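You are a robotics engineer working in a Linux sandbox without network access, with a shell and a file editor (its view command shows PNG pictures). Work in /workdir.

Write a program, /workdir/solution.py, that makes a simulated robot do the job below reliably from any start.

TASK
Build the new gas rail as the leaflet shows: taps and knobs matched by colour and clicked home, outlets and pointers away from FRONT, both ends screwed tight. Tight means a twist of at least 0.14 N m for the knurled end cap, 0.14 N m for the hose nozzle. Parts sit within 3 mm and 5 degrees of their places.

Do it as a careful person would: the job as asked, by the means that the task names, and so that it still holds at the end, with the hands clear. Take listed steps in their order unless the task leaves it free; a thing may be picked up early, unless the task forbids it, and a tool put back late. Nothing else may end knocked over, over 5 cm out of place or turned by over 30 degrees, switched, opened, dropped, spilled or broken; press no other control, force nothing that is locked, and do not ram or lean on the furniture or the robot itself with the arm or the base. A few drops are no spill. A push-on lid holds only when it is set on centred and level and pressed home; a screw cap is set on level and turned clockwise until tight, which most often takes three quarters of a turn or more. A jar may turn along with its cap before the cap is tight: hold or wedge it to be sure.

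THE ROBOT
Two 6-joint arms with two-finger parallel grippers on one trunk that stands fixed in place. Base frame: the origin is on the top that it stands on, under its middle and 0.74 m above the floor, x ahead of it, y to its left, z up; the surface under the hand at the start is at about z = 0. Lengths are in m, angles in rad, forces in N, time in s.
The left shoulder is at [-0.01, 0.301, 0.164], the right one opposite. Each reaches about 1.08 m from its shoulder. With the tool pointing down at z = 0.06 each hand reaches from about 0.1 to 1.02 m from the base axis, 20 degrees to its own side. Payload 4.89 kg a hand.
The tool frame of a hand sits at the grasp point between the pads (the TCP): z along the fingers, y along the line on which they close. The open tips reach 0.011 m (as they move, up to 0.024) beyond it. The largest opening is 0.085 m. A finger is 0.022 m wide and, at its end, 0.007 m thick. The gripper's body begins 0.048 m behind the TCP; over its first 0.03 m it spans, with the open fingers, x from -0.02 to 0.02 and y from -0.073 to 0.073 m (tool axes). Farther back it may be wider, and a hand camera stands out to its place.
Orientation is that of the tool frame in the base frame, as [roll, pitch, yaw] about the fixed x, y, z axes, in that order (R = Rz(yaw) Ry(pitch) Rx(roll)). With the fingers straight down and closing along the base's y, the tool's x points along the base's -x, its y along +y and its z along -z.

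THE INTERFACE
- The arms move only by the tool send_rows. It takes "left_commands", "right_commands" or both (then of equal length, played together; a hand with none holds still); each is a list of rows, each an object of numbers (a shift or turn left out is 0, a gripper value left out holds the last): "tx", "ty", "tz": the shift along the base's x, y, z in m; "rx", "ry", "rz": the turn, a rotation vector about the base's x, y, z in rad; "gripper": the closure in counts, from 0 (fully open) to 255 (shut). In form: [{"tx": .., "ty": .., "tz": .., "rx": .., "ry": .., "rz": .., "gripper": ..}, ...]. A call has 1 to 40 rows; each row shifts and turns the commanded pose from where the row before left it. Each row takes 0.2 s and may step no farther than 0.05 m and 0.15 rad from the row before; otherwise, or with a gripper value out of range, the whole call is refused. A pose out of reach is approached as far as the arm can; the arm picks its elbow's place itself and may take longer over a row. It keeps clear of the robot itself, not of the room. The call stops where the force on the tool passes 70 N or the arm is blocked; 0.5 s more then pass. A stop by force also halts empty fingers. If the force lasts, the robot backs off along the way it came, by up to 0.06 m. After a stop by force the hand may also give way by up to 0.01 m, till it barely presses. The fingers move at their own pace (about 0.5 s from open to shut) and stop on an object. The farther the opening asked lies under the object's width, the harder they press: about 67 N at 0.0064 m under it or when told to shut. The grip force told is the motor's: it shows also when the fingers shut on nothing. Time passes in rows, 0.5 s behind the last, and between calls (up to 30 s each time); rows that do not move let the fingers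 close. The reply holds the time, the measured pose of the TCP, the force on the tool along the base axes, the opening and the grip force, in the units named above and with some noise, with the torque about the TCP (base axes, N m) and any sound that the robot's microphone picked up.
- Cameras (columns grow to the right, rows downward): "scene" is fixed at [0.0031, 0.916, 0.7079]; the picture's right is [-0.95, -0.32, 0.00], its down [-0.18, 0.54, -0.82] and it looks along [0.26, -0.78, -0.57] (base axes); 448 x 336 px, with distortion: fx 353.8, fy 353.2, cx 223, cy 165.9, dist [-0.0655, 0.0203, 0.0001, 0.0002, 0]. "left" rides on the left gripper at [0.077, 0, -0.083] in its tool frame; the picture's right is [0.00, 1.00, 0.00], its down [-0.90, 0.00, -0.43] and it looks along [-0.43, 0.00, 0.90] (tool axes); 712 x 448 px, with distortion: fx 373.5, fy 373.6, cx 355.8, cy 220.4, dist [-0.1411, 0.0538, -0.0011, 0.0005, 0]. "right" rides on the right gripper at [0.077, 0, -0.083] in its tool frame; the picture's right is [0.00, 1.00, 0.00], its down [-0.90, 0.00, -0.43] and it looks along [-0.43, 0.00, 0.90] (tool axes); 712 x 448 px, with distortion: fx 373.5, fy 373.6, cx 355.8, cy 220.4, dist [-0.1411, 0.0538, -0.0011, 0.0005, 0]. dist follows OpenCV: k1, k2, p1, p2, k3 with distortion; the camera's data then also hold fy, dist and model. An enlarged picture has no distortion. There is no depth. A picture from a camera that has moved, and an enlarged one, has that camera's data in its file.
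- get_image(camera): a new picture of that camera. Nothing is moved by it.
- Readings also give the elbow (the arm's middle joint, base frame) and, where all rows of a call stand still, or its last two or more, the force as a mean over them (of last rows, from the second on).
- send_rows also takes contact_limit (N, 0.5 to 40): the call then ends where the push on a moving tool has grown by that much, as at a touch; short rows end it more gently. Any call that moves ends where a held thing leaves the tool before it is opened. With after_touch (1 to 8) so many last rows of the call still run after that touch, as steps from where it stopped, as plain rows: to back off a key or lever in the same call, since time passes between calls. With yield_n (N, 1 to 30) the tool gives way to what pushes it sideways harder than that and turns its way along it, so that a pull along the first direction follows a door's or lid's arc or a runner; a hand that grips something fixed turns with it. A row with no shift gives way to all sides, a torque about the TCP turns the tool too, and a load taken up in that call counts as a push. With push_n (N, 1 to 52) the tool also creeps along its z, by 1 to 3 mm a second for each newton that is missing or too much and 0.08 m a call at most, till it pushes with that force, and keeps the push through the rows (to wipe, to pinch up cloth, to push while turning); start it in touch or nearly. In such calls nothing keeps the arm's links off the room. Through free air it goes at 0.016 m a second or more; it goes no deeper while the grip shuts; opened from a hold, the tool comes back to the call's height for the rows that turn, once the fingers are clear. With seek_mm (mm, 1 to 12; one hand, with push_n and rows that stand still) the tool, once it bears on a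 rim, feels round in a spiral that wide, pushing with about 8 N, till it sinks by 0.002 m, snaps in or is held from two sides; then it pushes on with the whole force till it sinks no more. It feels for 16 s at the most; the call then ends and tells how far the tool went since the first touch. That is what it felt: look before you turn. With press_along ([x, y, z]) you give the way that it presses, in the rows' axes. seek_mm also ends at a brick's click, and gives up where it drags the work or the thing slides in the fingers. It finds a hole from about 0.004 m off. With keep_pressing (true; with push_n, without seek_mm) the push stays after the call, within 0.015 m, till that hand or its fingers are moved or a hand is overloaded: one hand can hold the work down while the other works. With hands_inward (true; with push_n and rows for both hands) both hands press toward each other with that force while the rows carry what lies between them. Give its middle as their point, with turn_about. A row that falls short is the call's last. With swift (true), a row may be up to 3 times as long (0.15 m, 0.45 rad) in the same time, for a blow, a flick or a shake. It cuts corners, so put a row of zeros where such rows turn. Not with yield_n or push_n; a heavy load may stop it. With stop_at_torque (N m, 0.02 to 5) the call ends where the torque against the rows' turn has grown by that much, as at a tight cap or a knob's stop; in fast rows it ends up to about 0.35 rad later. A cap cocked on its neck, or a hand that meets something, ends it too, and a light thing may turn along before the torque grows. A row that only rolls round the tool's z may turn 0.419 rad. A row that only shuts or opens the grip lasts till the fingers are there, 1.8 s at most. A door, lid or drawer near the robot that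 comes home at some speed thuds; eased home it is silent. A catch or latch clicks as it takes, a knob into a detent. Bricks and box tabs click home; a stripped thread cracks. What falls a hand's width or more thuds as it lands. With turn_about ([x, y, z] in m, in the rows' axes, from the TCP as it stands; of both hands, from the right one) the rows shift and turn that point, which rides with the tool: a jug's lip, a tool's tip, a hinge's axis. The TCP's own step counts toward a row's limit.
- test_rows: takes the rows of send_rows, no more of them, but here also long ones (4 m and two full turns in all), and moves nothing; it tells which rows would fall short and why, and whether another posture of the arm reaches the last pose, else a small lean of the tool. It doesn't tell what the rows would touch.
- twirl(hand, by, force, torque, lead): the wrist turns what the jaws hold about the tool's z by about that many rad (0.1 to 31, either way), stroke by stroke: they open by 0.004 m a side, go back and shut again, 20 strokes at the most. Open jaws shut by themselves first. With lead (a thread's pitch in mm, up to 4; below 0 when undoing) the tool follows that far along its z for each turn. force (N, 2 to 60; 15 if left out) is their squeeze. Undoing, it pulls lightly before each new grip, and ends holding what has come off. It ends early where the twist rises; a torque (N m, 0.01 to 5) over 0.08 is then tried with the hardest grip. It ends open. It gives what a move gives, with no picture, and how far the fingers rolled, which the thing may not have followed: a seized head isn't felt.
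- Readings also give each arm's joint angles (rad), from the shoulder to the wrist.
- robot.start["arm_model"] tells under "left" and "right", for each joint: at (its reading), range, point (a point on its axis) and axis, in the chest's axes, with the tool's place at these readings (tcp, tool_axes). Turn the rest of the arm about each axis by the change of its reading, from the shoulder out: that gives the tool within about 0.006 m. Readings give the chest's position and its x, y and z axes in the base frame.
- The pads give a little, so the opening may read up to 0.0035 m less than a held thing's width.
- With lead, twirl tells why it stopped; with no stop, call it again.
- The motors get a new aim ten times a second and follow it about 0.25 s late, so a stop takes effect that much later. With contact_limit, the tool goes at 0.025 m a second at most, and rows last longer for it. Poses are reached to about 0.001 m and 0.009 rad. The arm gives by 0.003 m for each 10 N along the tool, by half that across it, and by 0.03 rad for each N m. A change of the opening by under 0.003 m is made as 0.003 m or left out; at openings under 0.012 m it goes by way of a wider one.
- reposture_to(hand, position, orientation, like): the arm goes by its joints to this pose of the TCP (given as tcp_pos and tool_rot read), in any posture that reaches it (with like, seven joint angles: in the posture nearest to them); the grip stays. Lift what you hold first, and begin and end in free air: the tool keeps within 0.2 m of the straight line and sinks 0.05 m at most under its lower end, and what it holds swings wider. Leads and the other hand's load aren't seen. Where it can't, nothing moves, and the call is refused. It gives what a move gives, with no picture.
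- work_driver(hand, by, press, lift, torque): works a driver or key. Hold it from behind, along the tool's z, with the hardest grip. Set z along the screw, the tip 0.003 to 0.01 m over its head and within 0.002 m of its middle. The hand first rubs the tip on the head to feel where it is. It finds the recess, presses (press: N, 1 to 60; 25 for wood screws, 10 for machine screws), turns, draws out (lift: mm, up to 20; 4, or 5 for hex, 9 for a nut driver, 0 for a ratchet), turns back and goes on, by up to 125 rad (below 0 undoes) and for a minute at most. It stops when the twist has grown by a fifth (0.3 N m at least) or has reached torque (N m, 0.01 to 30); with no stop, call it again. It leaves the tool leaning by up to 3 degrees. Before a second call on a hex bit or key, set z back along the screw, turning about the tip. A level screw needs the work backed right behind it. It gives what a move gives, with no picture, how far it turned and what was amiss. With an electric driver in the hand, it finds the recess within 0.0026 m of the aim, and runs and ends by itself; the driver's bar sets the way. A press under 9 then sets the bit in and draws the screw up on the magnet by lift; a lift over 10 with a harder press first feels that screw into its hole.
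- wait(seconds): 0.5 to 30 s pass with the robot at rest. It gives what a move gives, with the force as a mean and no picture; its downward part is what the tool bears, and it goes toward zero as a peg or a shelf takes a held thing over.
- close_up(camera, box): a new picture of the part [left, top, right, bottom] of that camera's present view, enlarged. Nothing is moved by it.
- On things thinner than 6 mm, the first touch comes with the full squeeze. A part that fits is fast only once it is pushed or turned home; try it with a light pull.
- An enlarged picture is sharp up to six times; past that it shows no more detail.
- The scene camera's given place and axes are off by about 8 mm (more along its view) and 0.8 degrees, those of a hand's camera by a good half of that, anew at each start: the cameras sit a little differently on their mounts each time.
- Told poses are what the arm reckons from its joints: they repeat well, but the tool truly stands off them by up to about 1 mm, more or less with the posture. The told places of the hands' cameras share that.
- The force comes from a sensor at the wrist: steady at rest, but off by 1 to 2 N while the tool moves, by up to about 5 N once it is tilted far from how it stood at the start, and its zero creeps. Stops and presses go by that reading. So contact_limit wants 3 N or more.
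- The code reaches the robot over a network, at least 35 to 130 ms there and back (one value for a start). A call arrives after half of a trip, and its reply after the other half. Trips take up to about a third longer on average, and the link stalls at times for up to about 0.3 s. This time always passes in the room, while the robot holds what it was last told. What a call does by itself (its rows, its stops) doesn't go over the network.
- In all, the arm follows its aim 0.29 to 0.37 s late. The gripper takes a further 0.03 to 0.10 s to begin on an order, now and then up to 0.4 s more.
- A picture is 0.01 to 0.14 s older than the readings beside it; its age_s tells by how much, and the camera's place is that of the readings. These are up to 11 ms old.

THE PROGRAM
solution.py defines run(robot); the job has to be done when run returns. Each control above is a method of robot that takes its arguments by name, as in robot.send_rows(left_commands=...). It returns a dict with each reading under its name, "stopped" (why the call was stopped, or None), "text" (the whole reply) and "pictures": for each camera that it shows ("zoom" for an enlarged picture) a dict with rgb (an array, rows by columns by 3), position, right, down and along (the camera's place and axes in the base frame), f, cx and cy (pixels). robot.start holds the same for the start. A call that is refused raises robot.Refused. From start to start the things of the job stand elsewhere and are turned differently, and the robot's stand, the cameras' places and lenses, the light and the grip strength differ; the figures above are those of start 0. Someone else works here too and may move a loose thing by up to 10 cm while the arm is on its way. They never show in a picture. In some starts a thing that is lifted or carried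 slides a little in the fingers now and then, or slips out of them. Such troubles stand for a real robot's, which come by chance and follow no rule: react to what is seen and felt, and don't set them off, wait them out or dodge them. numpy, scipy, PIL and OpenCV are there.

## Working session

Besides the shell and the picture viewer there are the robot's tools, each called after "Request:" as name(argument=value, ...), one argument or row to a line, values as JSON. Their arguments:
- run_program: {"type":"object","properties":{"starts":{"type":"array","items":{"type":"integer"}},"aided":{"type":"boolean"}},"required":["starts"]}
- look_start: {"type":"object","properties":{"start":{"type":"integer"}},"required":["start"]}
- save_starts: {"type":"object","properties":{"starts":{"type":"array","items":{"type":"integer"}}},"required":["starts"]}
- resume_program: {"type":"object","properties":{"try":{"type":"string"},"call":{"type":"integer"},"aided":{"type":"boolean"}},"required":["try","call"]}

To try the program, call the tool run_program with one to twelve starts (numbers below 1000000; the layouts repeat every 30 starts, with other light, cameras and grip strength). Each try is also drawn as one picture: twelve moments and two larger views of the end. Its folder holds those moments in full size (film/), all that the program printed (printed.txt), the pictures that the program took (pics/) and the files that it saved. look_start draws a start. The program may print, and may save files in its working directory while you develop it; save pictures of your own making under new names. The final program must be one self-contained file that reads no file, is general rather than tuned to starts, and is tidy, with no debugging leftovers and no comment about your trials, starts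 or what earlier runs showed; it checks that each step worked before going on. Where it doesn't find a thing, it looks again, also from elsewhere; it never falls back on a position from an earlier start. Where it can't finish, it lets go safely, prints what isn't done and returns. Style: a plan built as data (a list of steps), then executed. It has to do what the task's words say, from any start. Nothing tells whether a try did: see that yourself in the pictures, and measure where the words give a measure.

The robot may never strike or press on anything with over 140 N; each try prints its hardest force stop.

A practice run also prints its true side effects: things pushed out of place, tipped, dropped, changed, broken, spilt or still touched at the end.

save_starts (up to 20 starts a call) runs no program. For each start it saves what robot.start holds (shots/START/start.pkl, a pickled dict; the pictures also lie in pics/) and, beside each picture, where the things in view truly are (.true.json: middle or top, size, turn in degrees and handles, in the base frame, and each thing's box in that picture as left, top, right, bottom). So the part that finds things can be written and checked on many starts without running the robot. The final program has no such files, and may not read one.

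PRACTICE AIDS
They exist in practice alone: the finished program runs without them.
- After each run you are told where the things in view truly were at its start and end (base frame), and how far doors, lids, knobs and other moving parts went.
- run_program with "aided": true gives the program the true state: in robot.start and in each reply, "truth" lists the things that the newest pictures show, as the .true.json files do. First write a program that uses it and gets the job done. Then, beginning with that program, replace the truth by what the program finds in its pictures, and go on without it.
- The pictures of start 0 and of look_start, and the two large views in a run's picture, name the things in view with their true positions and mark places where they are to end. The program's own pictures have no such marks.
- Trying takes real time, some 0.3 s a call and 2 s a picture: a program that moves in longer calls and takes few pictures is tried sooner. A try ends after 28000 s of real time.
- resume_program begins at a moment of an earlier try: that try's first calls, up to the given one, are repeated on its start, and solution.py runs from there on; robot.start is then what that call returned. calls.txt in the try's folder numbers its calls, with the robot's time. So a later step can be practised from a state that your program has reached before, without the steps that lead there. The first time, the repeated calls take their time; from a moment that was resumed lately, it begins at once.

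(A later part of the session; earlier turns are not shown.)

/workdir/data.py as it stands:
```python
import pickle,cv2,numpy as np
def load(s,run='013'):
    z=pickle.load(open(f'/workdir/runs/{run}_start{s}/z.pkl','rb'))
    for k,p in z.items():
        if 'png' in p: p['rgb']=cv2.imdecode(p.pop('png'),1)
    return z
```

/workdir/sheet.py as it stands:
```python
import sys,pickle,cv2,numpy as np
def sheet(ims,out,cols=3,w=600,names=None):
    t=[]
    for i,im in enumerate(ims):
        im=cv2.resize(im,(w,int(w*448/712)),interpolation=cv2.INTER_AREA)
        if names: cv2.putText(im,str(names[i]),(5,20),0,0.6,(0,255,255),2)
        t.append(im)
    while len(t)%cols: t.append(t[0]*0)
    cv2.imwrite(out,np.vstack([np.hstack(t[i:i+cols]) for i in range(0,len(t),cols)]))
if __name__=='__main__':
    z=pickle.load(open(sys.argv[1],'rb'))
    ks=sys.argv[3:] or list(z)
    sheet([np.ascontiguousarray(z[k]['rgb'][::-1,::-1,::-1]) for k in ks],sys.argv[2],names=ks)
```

View /workdir/v/a.png

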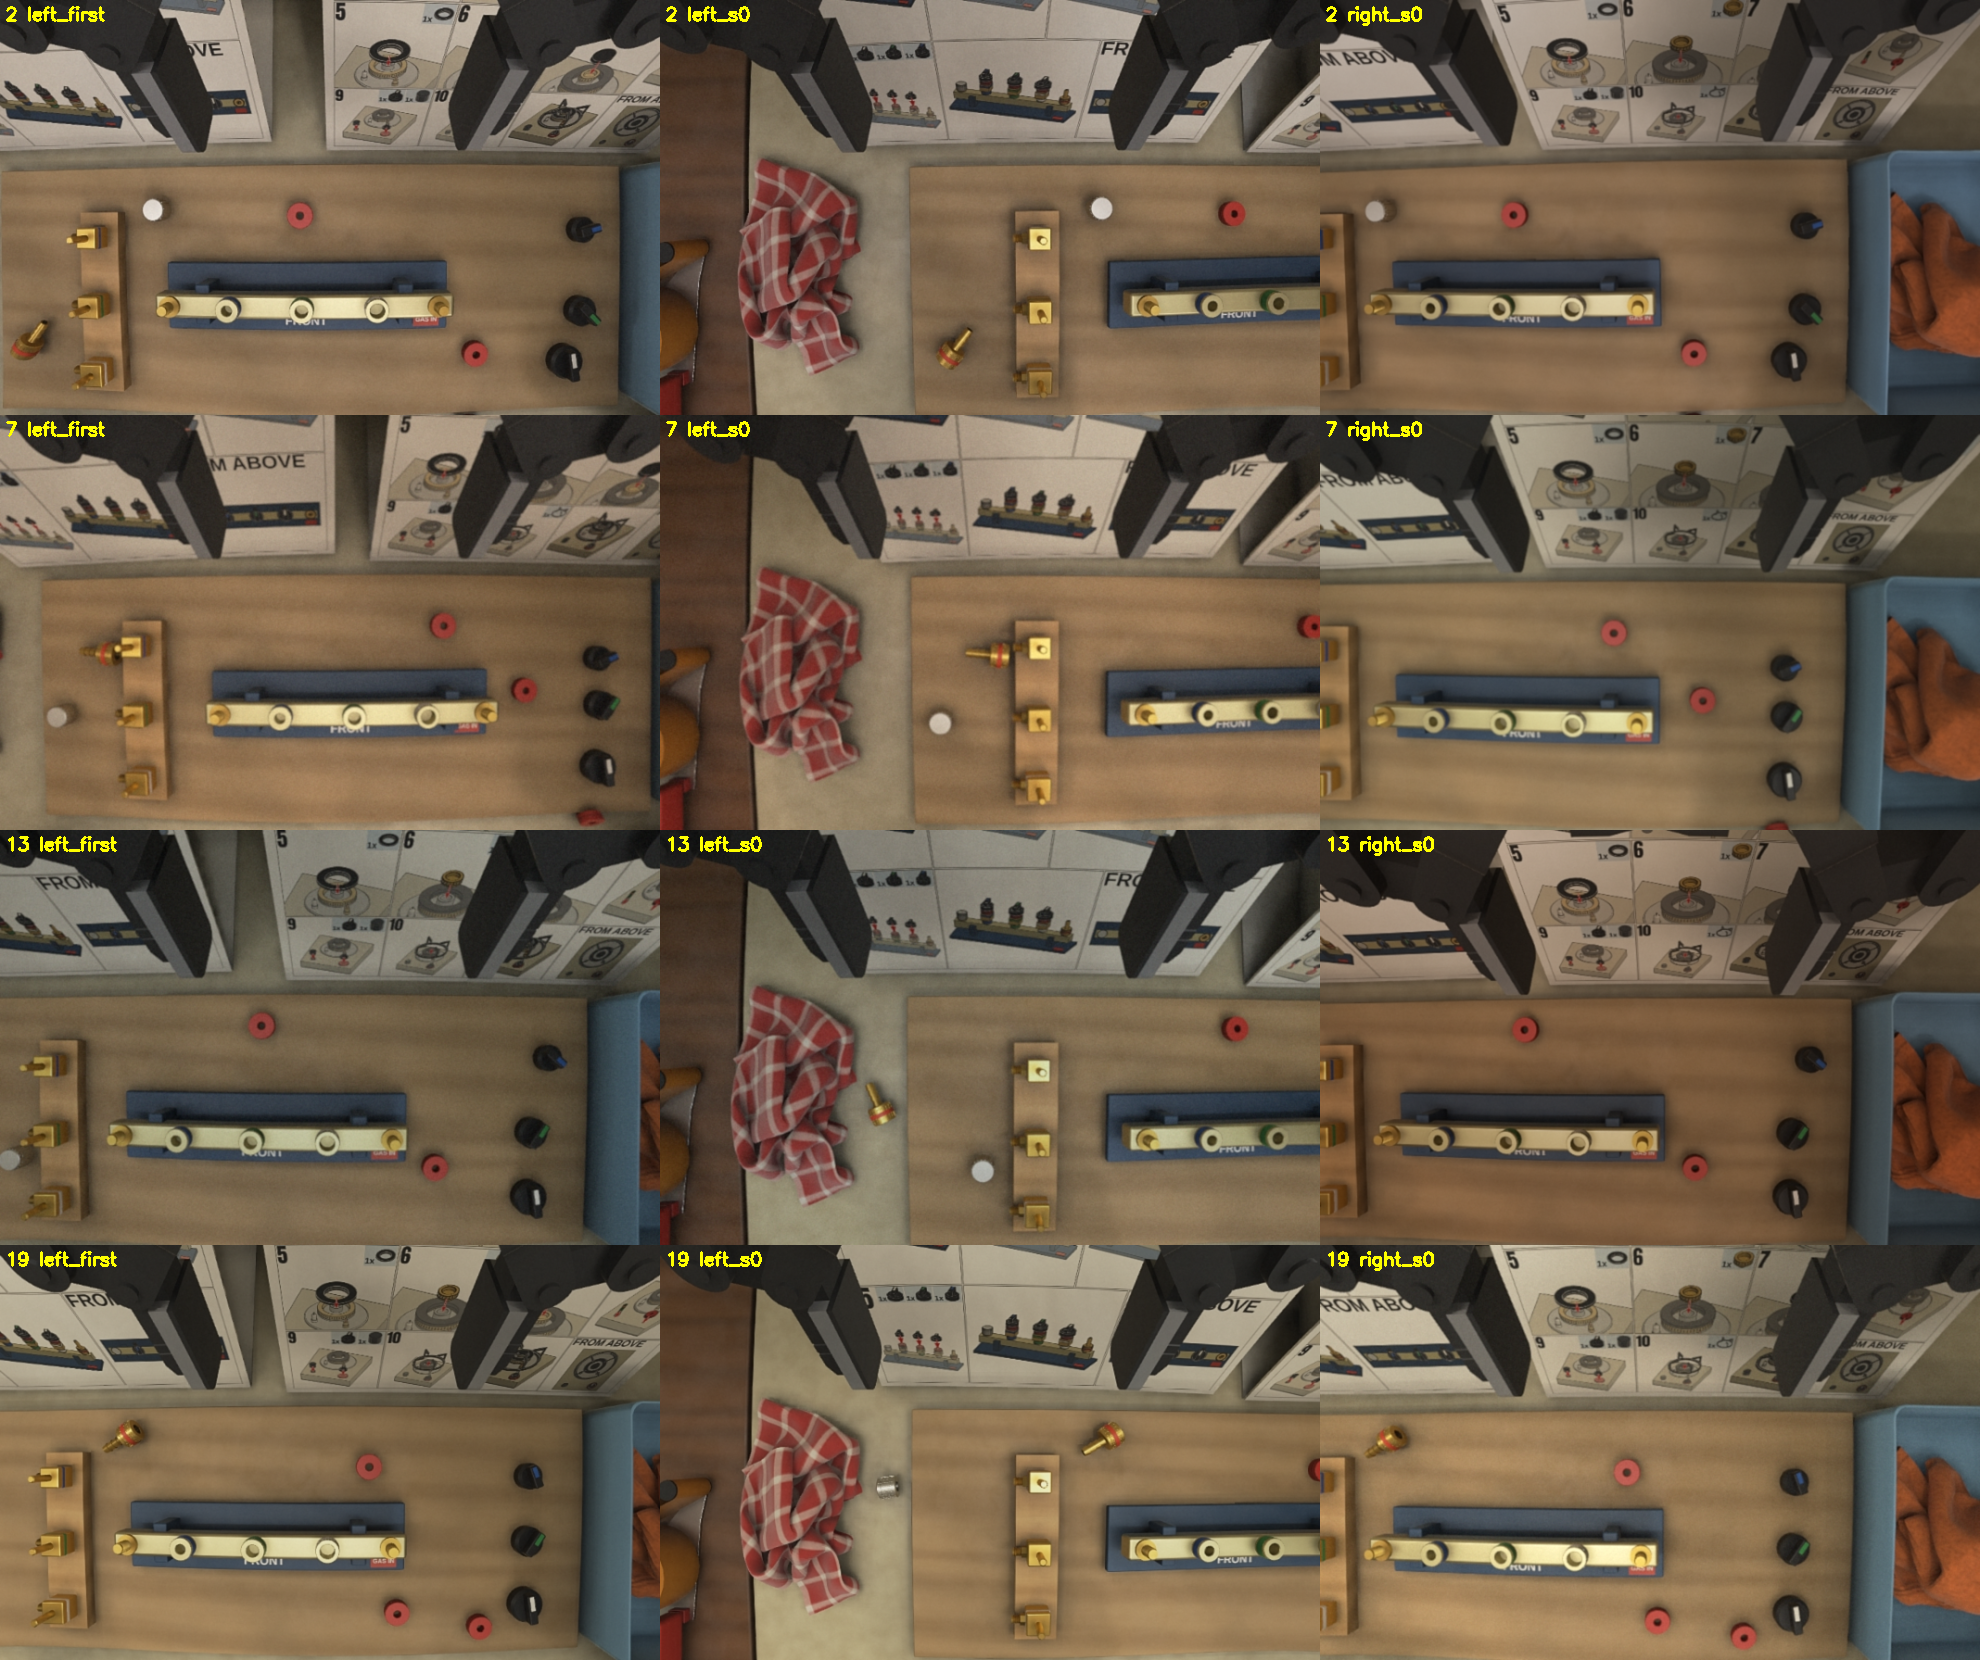

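View /workdir/v/b.png

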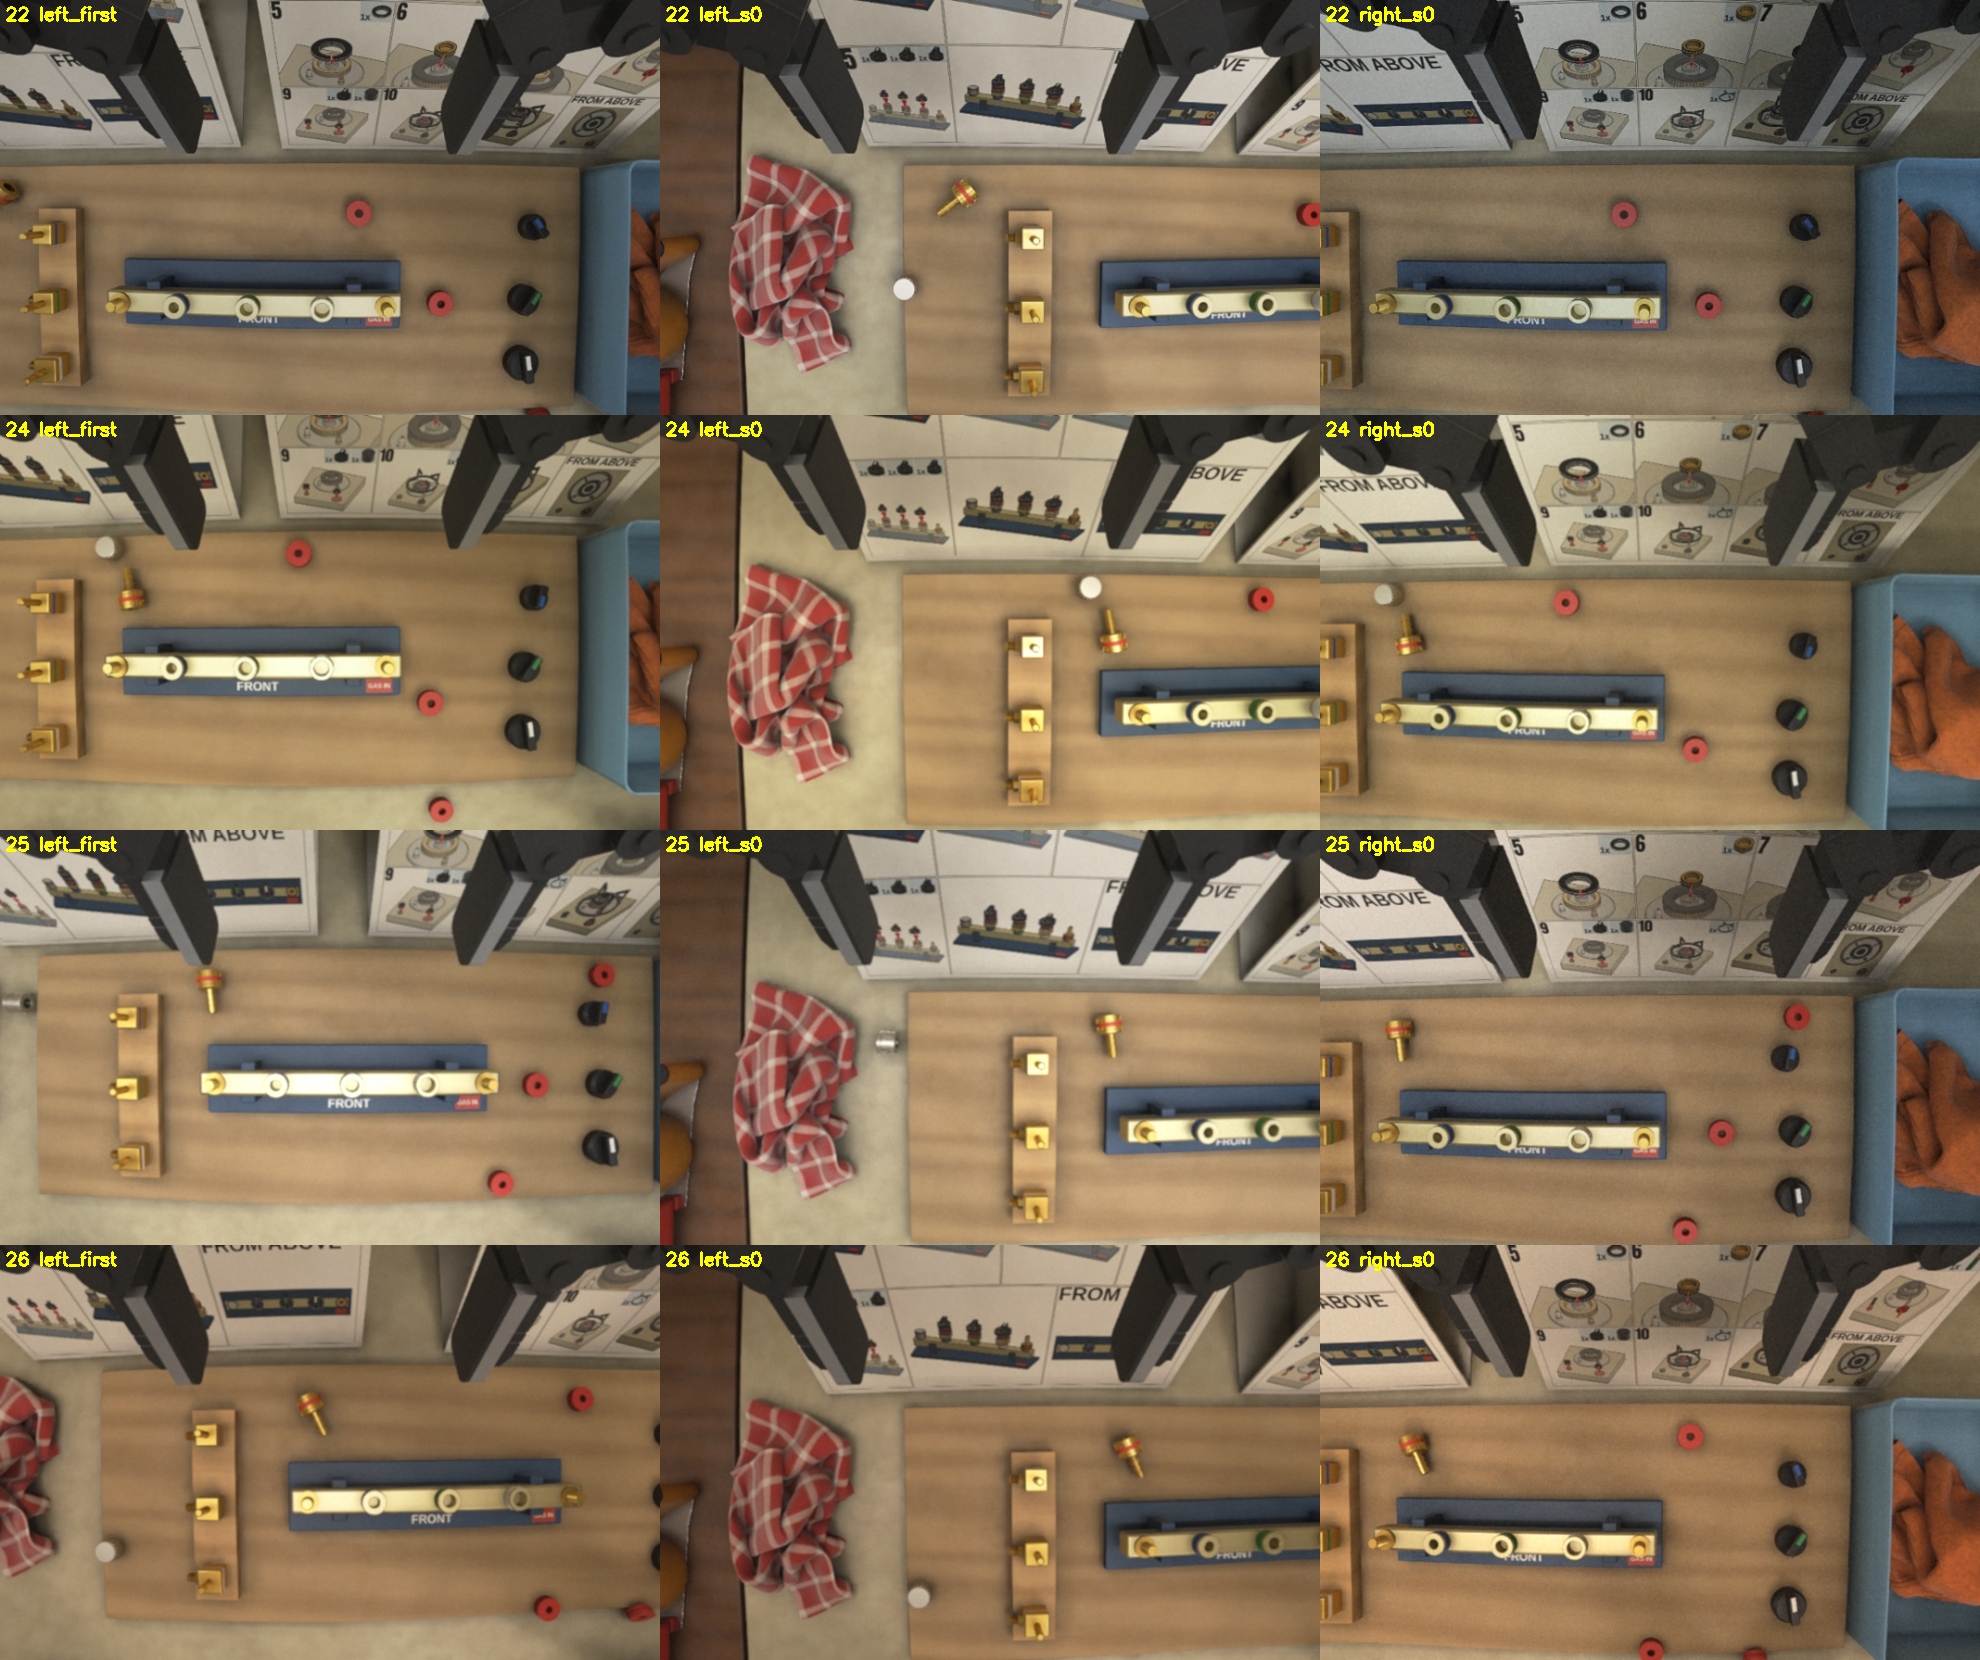

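```bash
cd /workdir && python3 - <<'E'
from data import *
from sheet import sheet
ims=[];n=[]
for s in [2,7,13,19,22,24,25,26]:
    z=load(s)
    for k in z:
        if 'hov' in k and ('cap' in k or 'nozzle' in k or 'switch' in k):
            ims.append(np.ascontiguousarray(z[k]['rgb'][::-1,::-1,::-1])); n.append(f'{s} {k[5:20]}')
sheet(ims,'v/a.png',cols=5,w=390,names=n)
E
cat tab.py; python3 tab.py 2>/dev/null | head -70
```

```text
import json,pickle,glob
for s in range(30):
    th={}
    for c in ['scene','left','right']:
        t=json.load(open(f'shots/{s}/pics/000_{c}.true.json'))['things']
        if len(t)>len(th): th=t
    d=pickle.load(open(f'shots/{s}/start.pkl','rb'))
    print('==',s,d['left_tcp_pos'],d['right_tcp_pos'],d['chest position'])
    print('   '+'; '.join(f"{x['name']} {x['centre']} y{x.get('yaw')} t{x.get('tilt')}" for x in th).replace('gas ','').replace('control ','').replace(', ',','))
== 0 [0.4746, 0.0229, 0.2972] [0.56, -0.3953, 0.3649] [-0.0001, -0.0, 0.164]
   ignition switch [0.51,-0.181,0.018] y-104.0 t0; ignition switch [0.341,-0.13,0.018] y61.0 t0; small tap [0.442,0.338,0.047] y0.0 t0; small knob [0.442,-0.24,0.025] y-70.0 t0; medium tap [0.362,0.338,0.047] y0.0 t0; medium knob [0.362,-0.24,0.025] y-125.0 t0; large tap [0.282,0.338,0.047] y0.0 t0; large knob [0.282,-0.24,0.025] y-80.0 t0; knurled end cap [0.436,0.454,0.023] y124.0 t0; hose nozzle [0.512,0.194,0.026] y-52.0 t90; new manifold [0.372,0.08,0.051] y-90.0 t0; rail work board [0.372,0.08,0.014] y-90.0 t0; wok hob leaflet [0.641,-0.155,0.133] y-90.0 t0; orange t-shirt [0.368,-0.428,0.036] yNone tNone; rail leaflet [0.651,0.299,0.133] y-91.0 t0; washing basket [0.377,-0.431,0.04] y0.0 t0
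== 1 [0.3884, -0.015, 0.3589] [0.5041, -0.6055, 0.3069] [-0.0003, -0.0, 0.164]
   ignition switch [0.397,-0.102,0.018] y-145.0 t0; ignition switch [0.196,-0.121,0.018] y-171.0 t0; ignition switch [0.114,-0.259,0.006] y111.0 t0; small tap [0.392,0.288,0.047] y0.0 t0; small knob [0.392,-0.29,0.025] y-70.0 t0; medium tap [0.312,0.288,0.047] y0.0 t0; medium knob [0.299,-0.307,0.025] y168.0 t0; large tap [0.232,0.288,0.047] y0.0 t0; large knob [0.232,-0.29,0.025] y-80.0 t0; knurled end cap [0.34,0.374,0.023] y139.0 t0; hose nozzle [0.399,0.173,0.026] y-32.0 t90; new manifold [0.322,0.03,0.051] y-90.0 t0; orange t-shirt [0.318,-0.478,0.036] yNone tNone; washing basket [0.327,-0.481,0.04] y0.0 t0; rail work board [0.322,0.03,0.014] y-90.0 t0; wok hob leaflet [0.591,-0.205,0.133] y-90.0 t0
== 2 [0.5293, 0.1869, 0.36] [0.475, -0.2977, 0.3198] [0.0003, 0.0001, 0.164]
   ignition switch [0.416,0.086,0.018] y-107.0 t0; ignition switch [0.247,-0.123,0.018] y86.0 t0; ignition switch [0.153,-0.123,0.014] y95.0 t90; small tap [0.392,0.338,0.047] y0.0 t0; small knob [0.396,-0.259,0.025] y-164.0 t0; medium tap [0.312,0.338,0.047] y0.0 t0; medium knob [0.295,-0.259,0.025] y135.0 t0; large tap [0.232,0.338,0.047] y0.0 t0; large knob [0.232,-0.24,0.025] y-80.0 t0; knurled end cap [0.424,0.257,0.023] y-84.0 t0; hose nozzle [0.266,0.424,0.026] y-33.0 t90; wok hob leaflet [0.591,-0.155,0.133] y-90.0 t0; rail leaflet [0.601,0.332,0.133] y-90.0 t0; orange t-shirt [0.318,-0.428,0.036] yNone tNone; washing basket [0.327,-0.431,0.04] y0.0 t0; new manifold [0.322,0.08,0.051] y-90.0 t0
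== 3 [0.5586, 0.0495, 0.323] [0.4985, -0.4077, 0.3716] [-0.0001, -0.0002, 0.1639]
   ignition switch [0.474,0.095,0.018] y-32.0 t0; ignition switch [0.348,-0.221,0.018] y-32.0 t0; ignition switch [0.227,-0.228,0.018] y-5.0 t0; small tap [0.442,0.288,0.047] y0.0 t0; small knob [0.442,-0.29,0.025] y-70.0 t0; medium tap [0.362,0.288,0.047] y0.0 t0; medium knob [0.359,-0.282,0.025] y48.0 t0; large tap [0.282,0.288,0.047] y0.0 t0; large knob [0.282,-0.29,0.025] y-80.0 t0; knurled end cap [0.402,0.326,0.023] y-91.0 t0; hose nozzle [0.441,0.033,0.026] y95.0 t90; rail leaflet [0.641,0.265,0.133] y-90.0 t0; new manifold [0.372,0.03,0.051] y-90.0 t0; wok hob leaflet [0.641,-0.205,0.133] y-90.0 t0; orange t-shirt [0.368,-0.478,0.036] yNone tNone; rail work board [0.372,0.03,0.014] y-90.0 t0
== 4 [0.5564, 0.069, 0.3409] [0.5143, -0.4274, 0.3167] [0.0001, 0.0, 0.164]
   ignition switch [0.506,-0.098,0.018] y90.0 t0; ignition switch [0.315,-0.148,0.018] y89.0 t0; ignition switch [0.087,-0.222,0.006] y106.0 t0; small tap [0.442,0.338,0.047] y0.0 t0; small knob [0.442,-0.24,0.025] y-70.0 t0; medium tap [0.362,0.338,0.047] y0.0 t0; medium knob [0.362,-0.24,0.025] y-125.0 t0; large tap [0.282,0.338,0.047] y0.0 t0; knurled end cap [0.443,0.252,0.023] y-14.0 t0; hose nozzle [0.367,0.449,0.026] y121.0 t90; orange t-shirt [0.368,-0.428,0.036] yNone tNone; washing basket [0.377,-0.431,0.04] y0.0 t0; wok hob leaflet [0.641,-0.155,0.133] y-90.0 t0; new manifold [0.372,0.08,0.051] y-90.0 t0; rail leaflet [0.649,0.312,0.133] y-89.0 t0; rail work board [0.372,0.08,0.014] y-90.0 t0
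== 5 [0.4732, 0.0347, 0.3] [0.4738, -0.4486, 0.3067] [0.0, -0.0, 0.164]
   ignition switch [0.502,-0.067,0.018] y178.0 t0; ignition switch [0.337,-0.175,0.018] y-26.0 t0; ignition switch [0.208,-0.21,0.013] y103.0 t33; small tap [0.442,0.288,0.047] y0.0 t0; small knob [0.46,-0.288,0.025] y-10.0 t0; medium tap [0.362,0.288,0.047] y0.0 t0; medium knob [0.362,-0.29,0.025] y-125.0 t0; large tap [0.282,0.288,0.047] y0.0 t0; large knob [0.282,-0.29,0.025] y-80.0 t0; knurled end cap [0.483,0.173,0.023] y-106.0 t0; hose nozzle [0.476,0.394,0.026] y152.0 t90; new manifold [0.372,0.03,0.051] y-90.0 t0; orange t-shirt [0.368,-0.478,0.036] yNone tNone; washing basket [0.377,-0.481,0.04] y0.0 t0; rail work board [0.372,0.03,0.014] y-90.0 t0; rail leaflet [0.641,0.265,0.133] y-90.0 t0
== 6 [0.555, 0.08, 0.3598] [0.4927, -0.3762, 0.2818] [0.0001, -0.0, 0.1642]
   ignition switch [0.487,-0.037,0.018] y-156.0 t0; ignition switch [0.311,-0.172,0.018] y-159.0 t0; ignition switch [0.236,-0.158,0.018] y-36.0 t0; small tap [0.442,0.338,0.047] y0.0 t0; small knob [0.442,-0.24,0.025] y-70.0 t0; medium tap [0.362,0.338,0.047] y0.0 t0; medium knob [0.362,-0.24,0.025] y-125.0 t0; large tap [0.282,0.338,0.047] y0.0 t0; large knob [0.282,-0.24,0.025] y-80.0 t0; knurled end cap [0.326,0.46,0.023] y108.0 t0; hose nozzle [0.456,0.221,0.026] y55.0 t90; orange t-shirt [0.368,-0.428,0.036] yNone tNone; washing basket [0.377,-0.431,0.04] y0.0 t0; wok hob leaflet [0.641,-0.155,0.133] y-90.0 t0; new manifold [0.372,0.08,0.051] y-90.0 t0; rail work board [0.372,0.08,0.014] y-90.0 t0
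== 7 [0.5609, 0.0335, 0.2726] [0.5361, -0.4791, 0.3102] [0.0, 0.0001, 0.1642]
   ignition switch [0.414,-0.081,0.018] y-108.0 t0; ignition switch [0.334,-0.186,0.018] y-5.0 t0; small tap [0.392,0.288,0.047] y0.0 t0; small knob [0.372,-0.286,0.025] y-157.0 t0; medium tap [0.312,0.288,0.047] y0.0 t0; medium knob [0.312,-0.29,0.025] y-125.0 t0; large tap [0.232,0.288,0.047] y0.0 t0; large knob [0.232,-0.29,0.025] y-80.0 t0; knurled end cap [0.304,0.392,0.023] y9.0 t0; hose nozzle [0.383,0.338,0.026] y95.0 t90; rail leaflet [0.596,0.26,0.133] y-89.0 t0; wok hob leaflet [0.591,-0.205,0.133] y-90.0 t0; new manifold [0.322,0.03,0.051] y-90.0 t0; orange t-shirt [0.318,-0.478,0.036] yNone tNone; washing basket [0.327,-0.481,0.04] y0.0 t0; rail work board [0.322,0.03,0.014] y-90.0 t0
== 8 [0.5438, 0.1379, 0.3277] [0.5606, -0.3804, 0.374] [-0.0, 0.0, 0.1638]
   ignition switch [0.48,-0.018,0.018] y8.0 t0; ignition switch [0.328,-0.072,0.018] y-72.0 t0; ignition switch [0.224,-0.125,0.018] y-39.0 t0; small tap [0.442,0.388,0.047] y0.0 t0; small knob [0.442,-0.19,0.025] y-70.0 t0; medium tap [0.362,0.388,0.047] y0.0 t0; medium knob [0.367,-0.204,0.025] y-4.0 t0; large tap [0.282,0.388,0.047] y0.0 t0; large knob [0.266,-0.188,0.025] y36.0 t0; knurled end cap [0.36,0.466,0.023] y-66.0 t0; hose nozzle [0.47,0.227,0.026] y3.0 t90; new manifold [0.372,0.13,0.051] y-90.0 t0; rail leaflet [0.643,0.37,0.133] y-90.0 t0; wok hob leaflet [0.641,-0.105,0.133] y-90.0 t0; rail work board [0.372,0.13,0.014] y-90.0 t0; orange t-shirt [0.368,-0.378,0.036] yNone tNone
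== 9 [0.3838, -0.0595, 0.313] [0.4017, -0.5553, 0.3374] [0.0001, 0.0001, 0.164]
   ignition switch [0.455,-0.272,0.018] y15.0 t0; ignition switch [0.249,-0.207,0.018] y67.0 t0; ignition switch [0.14,-0.199,0.006] y85.0 t0; small tap [0.392,0.238,0.047] y0.0 t0; small knob [0.392,-0.34,0.025] y-70.0 t0; medium tap [0.312,0.238,0.047] y0.0 t0; medium knob [0.312,-0.34,0.025] y-125.0 t0; large tap [0.232,0.238,0.047] y0.0 t0; large knob [0.232,-0.34,0.025] y-80.0 t0; knurled end cap [0.45,0.319,0.023] y-112.0 t0; hose nozzle [0.42,0.075,0.026] y159.0 t90; new manifold [0.322,-0.02,0.051] y-90.0 t0; orange t-shirt [0.318,-0.528,0.036] yNone tNone; rail work board [0.322,-0.02,0.014] y-90.0 t0; washing basket [0.327,-0.531,0.04] y0.0 t0; wok hob leaflet [0.591,-0.255,0.133] y-90.0 t0
== 10 [0.5465, 0.125, 0.3423] [0.6369, -0.4209, 0.2976] [0.0001, 0.0001, 0.164]
   ignition switch [0.436,0.061,0.018] y-116.0 t0; ignition switch [0.293,-0.123,0.018] y-110.0 t0; ignition switch [0.194,-0.087,0.018] y-114.0 t0; small tap [0.392,0.338,0.047] y0.0 t0; small knob [0.392,-0.24,0.025] y-70.0 t0; medium tap [0.312,0.338,0.047] y0.0 t0; medium knob [0.312,-0.24,0.025] y-125.0 t0; large tap [0.232,0.338,0.047] y0.0 t0; large knob [0.232,-0.24,0.025] y-80.0 t0; knurled end cap [0.326,0.475,0.023] y-92.0 t0; hose nozzle [0.347,0.392,0.026] y-154.0 t90; rail leaflet [0.597,0.285,0.133] y-92.0 t0; wok hob leaflet [0.591,-0.155,0.133] y-90.0 t0; new manifold [0.322,0.08,0.051] y-90.0 t0; rail work board [0.322,0.08,0.014] y-90.0 t0; orange t-shirt [0.318,-0.428,0.036] yNone tNone
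== 11 [0.6136, 0.2455, 0.3028] [0.6024, -0.313, 0.3435] [-0.0001, 0.0, 0.1639]
   ignition switch [0.447,0.192,0.018] y-96.0 t0; ignition switch [0.337,-0.078,0.018] y-176.0 t0; ignition switch [0.255,-0.064,0.018] y169.0 t0; small tap [0.442,0.388,0.047] y0.0 t0; small knob [0.442,-0.19,0.025] y-70.0 t0; medium tap [0.362,0.388,0.047] y0.0 t0; medium knob [0.362,-0.19,0.025] y-125.0 t0; large tap [0.282,0.388,0.047] y0.0 t0; large knob [0.282,-0.19,0.025] y-80.0 t0; knurled end cap [0.308,0.439,0.023] y-102.0 t0; hose nozzle [0.473,0.26,0.026] y86.0 t90; rail leaflet [0.646,0.333,0.133] y-89.0 t0; wok hob leaflet [0.641,-0.105,0.133] y-90.0 t0; new manifold [0.372,0.13,0.051] y-90.0 t0; orange t-shirt [0.368,-0.378,0.036] yNone tNone; rail work board [0.372,0.13,0.014] y-90.0 t0
== 12 [0.6409, 0.0931, 0.2857] [0.5105, -0.4322, 0.366] [0.0001, 0.0, 0.1641]
   ignition switch [0.461,0.118,0.018] y122.0 t0; ignition switch [0.299,-0.117,0.018] y-104.0 t0; ignition switch [0.252,-0.225,0.018] y-123.0 t0; small tap [0.442,0.288,0.047] y0.0 t0; small knob [0.442,-0.29,0.025] y-70.0 t0; medium tap [0.362,0.288,0.047] y0.0 t0; medium knob [0.362,-0.29,0.025] y-125.0 t0; large tap [0.282,0.288,0.047] y0.0 t0; large knob [0.282,-0.29,0.025] y-80.0 t0; knurled end cap [0.41,0.232,0.023] y8.0 t0; hose nozzle [0.491,0.209,0.026] y-123.0 t90; rail leaflet [0.641,0.265,0.133] y-90.0 t0; wok hob leaflet [0.641,-0.205,0.133] y-90.0 t0; orange t-shirt [0.368,-0.478,0.036] yNone tNone; new manifold [0.372,0.03,0.051] y-90.0 t0; washing basket [0.377,-0.481,0.04] y0.0 t0
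== 13 [0.5921, 0.3288, 0.2966] [0.4977, -0.2583, 0.3435] [-0.0002, 0.0, 0.1641]
   ignition switch [0.439,0.131,0.018] y147.0 t0; ignition switch [0.273,-0.071,0.018] y159.0 t0; small tap [0.392,0.388,0.047] y0.0 t0; small knob [0.402,-0.21,0.025] y141.0 t0; medium tap [0.312,0.388,0.047] y0.0 t0; medium knob [0.312,-0.19,0.025] y-125.0 t0; large tap [0.232,0.388,0.047] y0.0 t0; large knob [0.232,-0.19,0.025] y-80.0 t0; knurled end cap [0.277,0.44,0.023] y43.0 t0; hose nozzle [0.351,0.566,0.014] y113.0 t89; rail leaflet [0.602,0.381,0.133] y-90.0 t0; wok hob leaflet [0.591,-0.105,0.133] y-90.0 t0; orange t-shirt [0.318,-0.378,0.036] yNone tNone; washing basket [0.327,-0.381,0.04] y0.0 t0; new manifold [0.322,0.13,0.051] y-90.0 t0; rail work board [0.322,0.13,0.014] y-90.0 t0
== 14 [0.3883, 0.0018, 0.3707] [0.467, -0.5405, 0.2773] [0.0001, 0.0001, 0.1639]
   ignition switch [0.434,-0.086,0.018] y32.0 t0; ignition switch [0.294,-0.275,0.018] y27.0 t0; ignition switch [0.178,-0.256,0.018] y-67.0 t0; small tap [0.392,0.238,0.047] y0.0 t0; small knob [0.392,-0.34,0.025] y-70.0 t0; medium tap [0.312,0.238,0.047] y0.0 t0; medium knob [0.327,-0.341,0.025] y43.0 t0; large tap [0.232,0.238,0.047] y0.0 t0; large knob [0.232,-0.34,0.025] y-80.0 t0; knurled end cap [0.441,0.347,0.023] y-23.0 t0; hose nozzle [0.398,0.293,0.026] y62.0 t90; orange t-shirt [0.318,-0.528,0.036] yNone tNone; washing basket [0.327,-0.531,0.04] y0.0 t0; new manifold [0.322,-0.02,0.051] y-90.0 t0; wok hob leaflet [0.591,-0.255,0.133] y-90.0 t0; rail work board [0.322,-0.02,0.014] y-90.0 t0
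== 15 [0.3854, -0.0479, 0.319] [0.4677, -0.4812, 0.3427] [0.0, 0.0001, 0.1639]
   ignition switch [0.488,-0.148,0.018] y147.0 t0; ignition switch [0.294,-0.21,0.018] y69.0 t0; ignition switch [0.221,-0.285,0.018] y-20.0 t0; small tap [0.442,0.288,0.047] y0.0 t0; small knob [0.442,-0.29,0.025] y-70.0 t0; medium tap [0.362,0.288,0.047] y0.0 t0; medium knob [0.357,-0.27,0.025] y148.0 t0; large tap [0.282,0.288,0.047] y0.0 t0; large knob [0.282,-0.29,0.025] y-80.0 t0; knurled end cap [0.469,0.398,0.023] y-30.0 t0; hose nozzle [0.502,0.047,0.026] y74.0 t90; new manifold [0.372,0.03,0.051] y-90.0 t0; orange t-shirt [0.368,-0.478,0.036] yNone tNone; rail work board [0.372,0.03,0.014] y-90.0 t0; washing basket [0.377,-0.481,0.04] y0.0 t0; wok hob leaflet [0.641,-0.205,0.133] y-90.0 t0
== 16 [0.551, 0.1045, 0.2965] [0.6222, -0.4045, 0.2825] [-0.0001, -0.0002, 0.164]
   ignition switch [0.511,0.091,0.018] y60.0 t0; ignition switch [0.361,-0.223,0.018] y-179.0 t0; ignition switch [0.251,-0.161,0.018] y-179.0 t0; small tap [0.442,0.288,0.047] y0.0 t0; small knob [0.439,-0.309,0.025] y55.0 t0; medium tap [0.362,0.288,0.047] y0.0 t0; medium knob [0.371,-0.308,0.025] y-146.0 t0; large tap [0.282,0.288,0.047] y0.0 t0; large knob [0.282,-0.29,0.025] y-80.0 t0; knurled end cap [0.498,0.195,0.023] y-67.0 t0; hose nozzle [0.368,0.394,0.026] y-144.0 t90; wok hob leaflet [0.641,-0.205,0.133] y-90.0 t0; rail leaflet [0.649,0.293,0.133] y-90.0 t0; new manifold [0.372,0.03,0.051] y-90.0 t0; rail work board [0.372,0.03,0.014] y-90.0 t0; orange t-shirt [0.368,-0.478,0.036] yNone tNone
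== 17 [0.625, 0.2414, 0.3044] [0.6038, -0.3235, 0.3152] [-0.0001, 0.0, 0.164]
   ignition switch [0.465,0.173,0.018] y4.0 t0; ignition switch [0.242,-0.032,0.018] y38.0 t0; ignition switch [0.16,-0.219,0.006] y132.0 t0; small tap [0.442,0.388,0.047] y0.0 t0; small knob [0.442,-0.19,0.025] y-70.0 t0; medium tap [0.362,0.388,0.047] y0.0 t0; medium knob [0.348,-0.185,0.025] y7.0 t0; large knob [0.282,-0.19,0.025] y-80.0 t0; knurled end cap [0.418,0.332,0.023] y156.0 t0; hose nozzle [0.474,0.303,0.026] y-88.0 t90; rail leaflet [0.648,0.374,0.133] y-89.0 t0; wok hob leaflet [0.641,-0.105,0.133] y-90.0 t0; orange t-shirt [0.368,-0.378,0.036] yNone tNone; washing basket [0.377,-0.381,0.04] y0.0 t0; new manifold [0.372,0.13,0.051] y-90.0 t0; rail work board [0.372,0.13,0.014] y-90.0 t0
== 18 [0.4668, 0.0853, 0.3706] [0.6025, -0.4535, 0.3363] [-0.0001, 0.0001, 0.1641]
   ignition switch [0.502,-0.067,0.018] y72.0 t0; ignition switch [0.268,-0.127,0.018] y-79.0 t0; ignition switch [0.226,-0.224,0.018] y-13.0 t0; small tap [0.442,0.288,0.047] y0.0 t0; small knob [0.426,-0.306,0.025] y-72.0 t0; medium tap [0.362,0.288,0.047] y0.0 t0; medium knob [0.362,-0.29,0.025] y-125.0 t0; large tap [0.282,0.288,0.047] y0.0 t0; large knob [0.282,-0.29,0.025] y-80.0 t0; knurled end cap [0.417,0.375,0.023] y-5.0 t0; hose nozzle [0.391,0.471,0.014] y76.0 t89; new manifold [0.372,0.03,0.051] y-90.0 t0; wok hob leaflet [0.641,-0.205,0.133] y-90.0 t0; rail leaflet [0.642,0.244,0.133] y-91.0 t0; rail work board [0.372,0.03,0.014] y-90.0 t0; orange t-shirt [0.368,-0.478,0.036] yNone tNone
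== 19 [0.5291, 0.1873, 0.3699] [0.471, -0.3046, 0.2932] [0.0001, 0.0, 0.164]
   ignition switch [0.404,0.007,0.018] y135.0 t0; ignition switch [0.227,-0.028,0.018] y-45.0 t0; ignition switch [0.205,-0.132,0.018] y118.0 t0; small tap [0.392,0.388,0.047] y0.0 t0; small knob [0.392,-0.19,0.025] y-70.0 t0; medium tap [0.312,0.388,0.047] y0.0 t0; medium knob [0.312,-0.19,0.025] y-125.0 t0; large tap [0.232,0.388,0.047] y0.0 t0; large knob [0.232,-0.19,0.025] y-80.0 t0; knurled end cap [0.382,0.558,0.013] y6.0 t87; hose nozzle [0.437,0.305,0.026] y121.0 t90; orange t-shirt [0.318,-0.378,0.036] yNone tNone; wok hob leaflet [0.591,-0.105,0.133] y-90.0 t0; washing basket [0.327,-0.381,0.04] y0.0 t0; rail leaflet [0.6,0.358,0.133] y-91.0 t0; new manifold [0.322,0.13,0.051] y-90.0 t0
== 20 [0.5533, 0.0921, 0.2854] [0.5672, -0.4231, 0.2714] [-0.0, -0.0001, 0.1639]
   ignition switch [0.496,-0.06,0.018] y172.0 t0; ignition switch [0.167,-0.133,0.006] y-104.0 t0; ignition switch [0.211,-0.221,0.014] y90.0 t43; small tap [0.442,0.288,0.047] y0.0 t0; small knob [0.435,-0.266,0.025] y30.0 t0; medium tap [0.362,0.288,0.047] y0.0 t0; medium knob [0.355,-0.275,0.025] y99.0 t0; large tap [0.282,0.288,0.047] y0.0 t0; large knob [0.263,-0.282,0.025] y76.0 t0; knurled end cap [0.337,0.416,0.023] y17.0 t0; hose nozzle [0.462,0.412,0.026] y-12.0 t85; rail leaflet [0.641,0.265,0.133] y-90.0 t0; wok hob leaflet [0.641,-0.205,0.133] y-90.0 t0; orange t-shirt [0.368,-0.478,0.036] yNone tNone; new manifold [0.372,0.03,0.051] y-90.0 t0; washing basket [0.377,-0.481,0.04] y0.0 t0
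== 21 [0.5607, -0.0132, 0.3092] [0.2923, -0.768, 0.3385] [-0.0001, -0.0001, 0.1641]
   ignition switch [0.415,-0.046,0.018] y-50.0 t0; ignition switch [0.229,-0.218,0.018] y11.0 t0; ignition switch [0.177,-0.32,0.018] y96.0 t0; small tap [0.392,0.188,0.047] y0.0 t0; small knob [0.404,-0.385,0.025] y-98.0 t0; medium tap [0.312,0.188,0.047] y0.0 t0; medium knob [0.312,-0.39,0.025] y-125.0 t0; large tap [0.232,0.188,0.047] y0.0 t0; large knob [0.232,-0.39,0.025] y-80.0 t0; knurled end cap [0.221,0.312,0.023] y-107.0 t0; hose nozzle [0.442,0.216,0.026] y-33.0 t90; rail leaflet [0.591,0.165,0.133] y-90.0 t0; orange t-shirt [0.318,-0.578,0.036] yNone tNone; new manifold [0.322,-0.07,0.051] y-90.0 t0; washing basket [0.327,-0.581,0.04] y0.0 t0; wok hob leaflet [0.591,-0.305,0.133] y-90.0 t0
== 22 [0.39, 0.6571, 0.4077] [0.6125, -0.3261, 0.3168] [0.0001, 0.0001, 0.164]
   ignition switch [0.31,-0.084,0.018] y98.0 t0; ignition switch [0.153,-0.224,0.011] y-142.0 t26; small tap [0.392,0.388,0.047] y0.0 t0; small knob [0.401,-0.199,0.025] y-52.0 t0; medium tap [0.312,0.388,0.047] y0.0 t0; medium knob [0.312,-0.19,0.025] y-125.0 t0; large tap [0.232,0.388,0.047] y0.0 t0; large knob [0.232,-0.19,0.025] y-80.0 t0; knurled end cap [0.333,0.524,0.023] y8.0 t0; hose nozzle [0.433,0.466,0.026] y180.0 t90; wok hob leaflet [0.591,-0.105,0.133] y-90.0 t0; checked tea towel [0.355,0.67,0.021] yNone tNone; orange t-shirt [0.318,-0.378,0.036] yNone tNone; washing basket [0.327,-0.381,0.04] y0.0 t0
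== 23 [0.4735, -0.0333, 0.2802] [0.4426, -0.4791, 0.3343] [-0.0002, -0.0001, 0.164]
   ignition switch [0.456,-0.386,0.018] y114.0 t0; ignition switch [0.29,-0.238,0.018] y-26.0 t0; ignition switch [0.184,-0.206,0.018] y-167.0 t0; small tap [0.392,0.238,0.047] y0.0 t0; small knob [0.38,-0.33,0.025] y-50.0 t0; medium tap [0.312,0.238,0.047] y0.0 t0; medium knob [0.297,-0.34,0.025] y175.0 t0; large tap [0.232,0.238,0.047] y0.0 t0; large knob [0.232,-0.34,0.025] y-80.0 t0; knurled end cap [0.297,0.358,0.023] y20.0 t0; hose nozzle [0.361,0.374,0.026] y-23.0 t90; new manifold [0.322,-0.02,0.051] y-90.0 t0; rail work board [0.322,-0.02,0.014] y-90.0 t0; wok hob leaflet [0.591,-0.255,0.133] y-90.0 t0; orange t-shirt [0.318,-0.528,0.036] yNone tNone; rail leaflet [0.591,0.215,0.133] y-90.0 t0
== 24 [0.5891, 0.2364, 0.3288] [0.5047, -0.2458, 0.3764] [0.0001, 0.0002, 0.1639]
   ignition switch [0.497,0.082,0.018] y-167.0 t0; ignition switch [0.321,-0.072,0.018] y48.0 t0; small tap [0.442,0.388,0.047] y0.0 t0; small knob [0.446,-0.203,0.025] y74.0 t0; medium tap [0.362,0.388,0.047] y0.0 t0; medium knob [0.362,-0.19,0.025] y-125.0 t0; large tap [0.282,0.388,0.047] y0.0 t0; large knob [0.282,-0.19,0.025] y-80.0 t0; knurled end cap [0.508,0.311,0.023] y129.0 t0; hose nozzle [0.459,0.284,0.026] y10.0 t90; rail leaflet [0.641,0.365,0.133] y-90.0 t0; wok hob leaflet [0.641,-0.105,0.133] y-90.0 t0; new manifold [0.372,0.13,0.051] y-90.0 t0; orange t-shirt [0.368,-0.378,0.036] yNone tNone; rail work board [0.372,0.13,0.014] y-90.0 t0; washing basket [0.377,-0.381,0.04] y0.0 t0
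== 25 [0.3876, -0.0235, 0.3784] [0.4746, -0.3941, 0.2862] [0.0001, 0.0, 0.1641]
   ignition switch [0.499,-0.292,0.018] y4.0 t0; ignition switch [0.362,-0.2,0.018] y-90.0 t0; ignition switch [0.241,-0.158,0.018] y-112.0 t0; small tap [0.442,0.288,0.047] y0.0 t0; small knob [0.45,-0.277,0.025] y-101.0 t0; medium tap [0.362,0.288,0.047] y0.0 t0; medium knob [0.362,-0.29,0.025] y-125.0 t0; large tap [0.282,0.288,0.047] y0.0 t0; large knob [0.282,-0.29,0.025] y-80.0 t0; knurled end cap [0.465,0.454,0.013] y-3.0 t87; hose nozzle [0.472,0.191,0.026] y-174.0 t90; orange t-shirt [0.368,-0.478,0.036] yNone tNone; washing basket [0.377,-0.481,0.04] y0.0 t0; wok hob leaflet [0.641,-0.205,0.133] y-90.0 t0; new manifold [0.372,0.03,0.051] y-90.0 t0; rail work board [0.372,0.03,0.014] y-90.0 t0
== 26 [0.4744, -0.0197, 0.2886] [0.3931, -0.4886, 0.3652] [-0.0001, 0.0001, 0.164]
   ignition switch [0.486,-0.267,0.018] y-4.0 t0; ignition switch [0.225,-0.222,0.018] y10.0 t0; small tap [0.442,0.188,0.047] y0.0 t0; small knob [0.442,-0.39,0.025] y-70.0 t0; medium tap [0.362,0.188,0.047] y0.0 t0; medium knob [0.362,-0.39,0.025] y-125.0 t0; large tap [0.282,0.188,0.047] y0.0 t0; large knob [0.282,-0.39,0.025] y-80.0 t0; knurled end cap [0.308,0.312,0.023] y114.0 t0; hose nozzle [0.464,0.063,0.026] y-168.0 t90; new manifold [0.372,-0.07,0.051] y-90.0 t0; rail work board [0.372,-0.07,0.014] y-90.0 t0; orange t-shirt [0.368,-0.578,0.036] yNone tNone; rail leaflet [0.644,0.218,0.133] y-90.0 t0; washing basket [0.377,-0.581,0.04] y0.0 t0; wok hob leaflet [0.641,-0.305,0.133] y-90.0 t0
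== 27 [0.4576, 0.4302, 0.3237] [0.4611, -0.5192, 0.2753] [-0.0, -0.0001, 0.164]
   ignition switch [0.332,-0.33,0.018] y-88.0 t0; ignition switch [0.205,-0.113,0.018] y-162.0 t0; ignition switch [0.23,-0.178,0.018] y32.0 t0; small tap [0.392,0.288,0.047] y0.0 t0; small knob [0.382,-0.282,0.025] y74.0 t0; medium tap [0.312,0.288,0.047] y0.0 t0; medium knob [0.3,-0.28,0.025] y173.0 t0; large knob [0.232,-0.29,0.025] y-80.0 t0; knurled end cap [0.319,0.414,0.023] y99.0 t0; hose nozzle [0.406,0.172,0.026] y-77.0 t90; orange t-shirt [0.318,-0.478,0.036] yNone tNone; washing basket [0.327,-0.481,0.04] y0.0 t0; rail leaflet [0.593,0.274,0.133] y-89.0 t0; checked tea towel [0.355,0.57,0.021] yNone tNone; wok hob leaflet [0.591,-0.205,0.133] y-90.0 t0
== 28 [0.4653, 0.0962, 0.3598] [0.5489, -0.378, 0.3129] [-0.0, 0.0, 0.164]
   ignition switch [0.504,-0.116,0.018] y35.0 t0; ignition switch [0.357,-0.185,0.018] y-2.0 t0; ignition switch [0.211,-0.139,0.014] y105.0 t42; small tap [0.442,0.288,0.047] y0.0 t0; small knob [0.442,-0.29,0.025] y-70.0 t0; medium tap [0.362,0.288,0.047] y0.0 t0; medium knob [0.344,-0.294,0.025] y-22.0 t0; large tap [0.282,0.288,0.047] y0.0 t0; large knob [0.282,-0.29,0.025] y-80.0 t0; knurled end cap [0.495,0.423,0.023] y-129.0 t0; hose nozzle [0.33,0.373,0.026] y11.0 t90; wok hob leaflet [0.641,-0.205,0.133] y-90.0 t0; new manifold [0.372,0.03,0.051] y-90.0 t0; orange t-shirt [0.368,-0.478,0.036] yNone tNone; washing basket [0.377,-0.481,0.04] y0.0 t0; rail leaflet [0.642,0.246,0.133] y-90.0 t0
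== 29 [0.3857, -0.0464, 0.3463] [0.5294, -0.519, 0.3358] [-0.0, 0.0001, 0.1639]
   ignition switch [0.474,-0.184,0.018] y-122.0 t0; ignition switch [0.299,-0.165,0.018] y-136.0 t0; ignition switch [0.212,-0.221,0.014] y154.0 t46; small tap [0.442,0.288,0.047] y0.0 t0; small knob [0.423,-0.295,0.025] y73.0 t0; medium tap [0.362,0.288,0.047] y0.0 t0; medium knob [0.362,-0.29,0.025] y-125.0 t0; large tap [0.282,0.288,0.047] y0.0 t0; large knob [0.264,-0.293,0.025] y179.0 t0; knurled end cap [0.417,0.429,0.023] y13.0 t0; hose nozzle [0.447,0.081,0.026] y132.0 t90; new manifold [0.372,0.03,0.051] y-90.0 t0; orange t-shirt [0.368,-0.478,0.036] yNone tNone; washing basket [0.377,-0.481,0.04] y0.0 t0; rail work board [0.372,0.03,0.014] y-90.0 t0; wok hob leaflet [0.641,-0.205,0.133] y-90.0 t0
```

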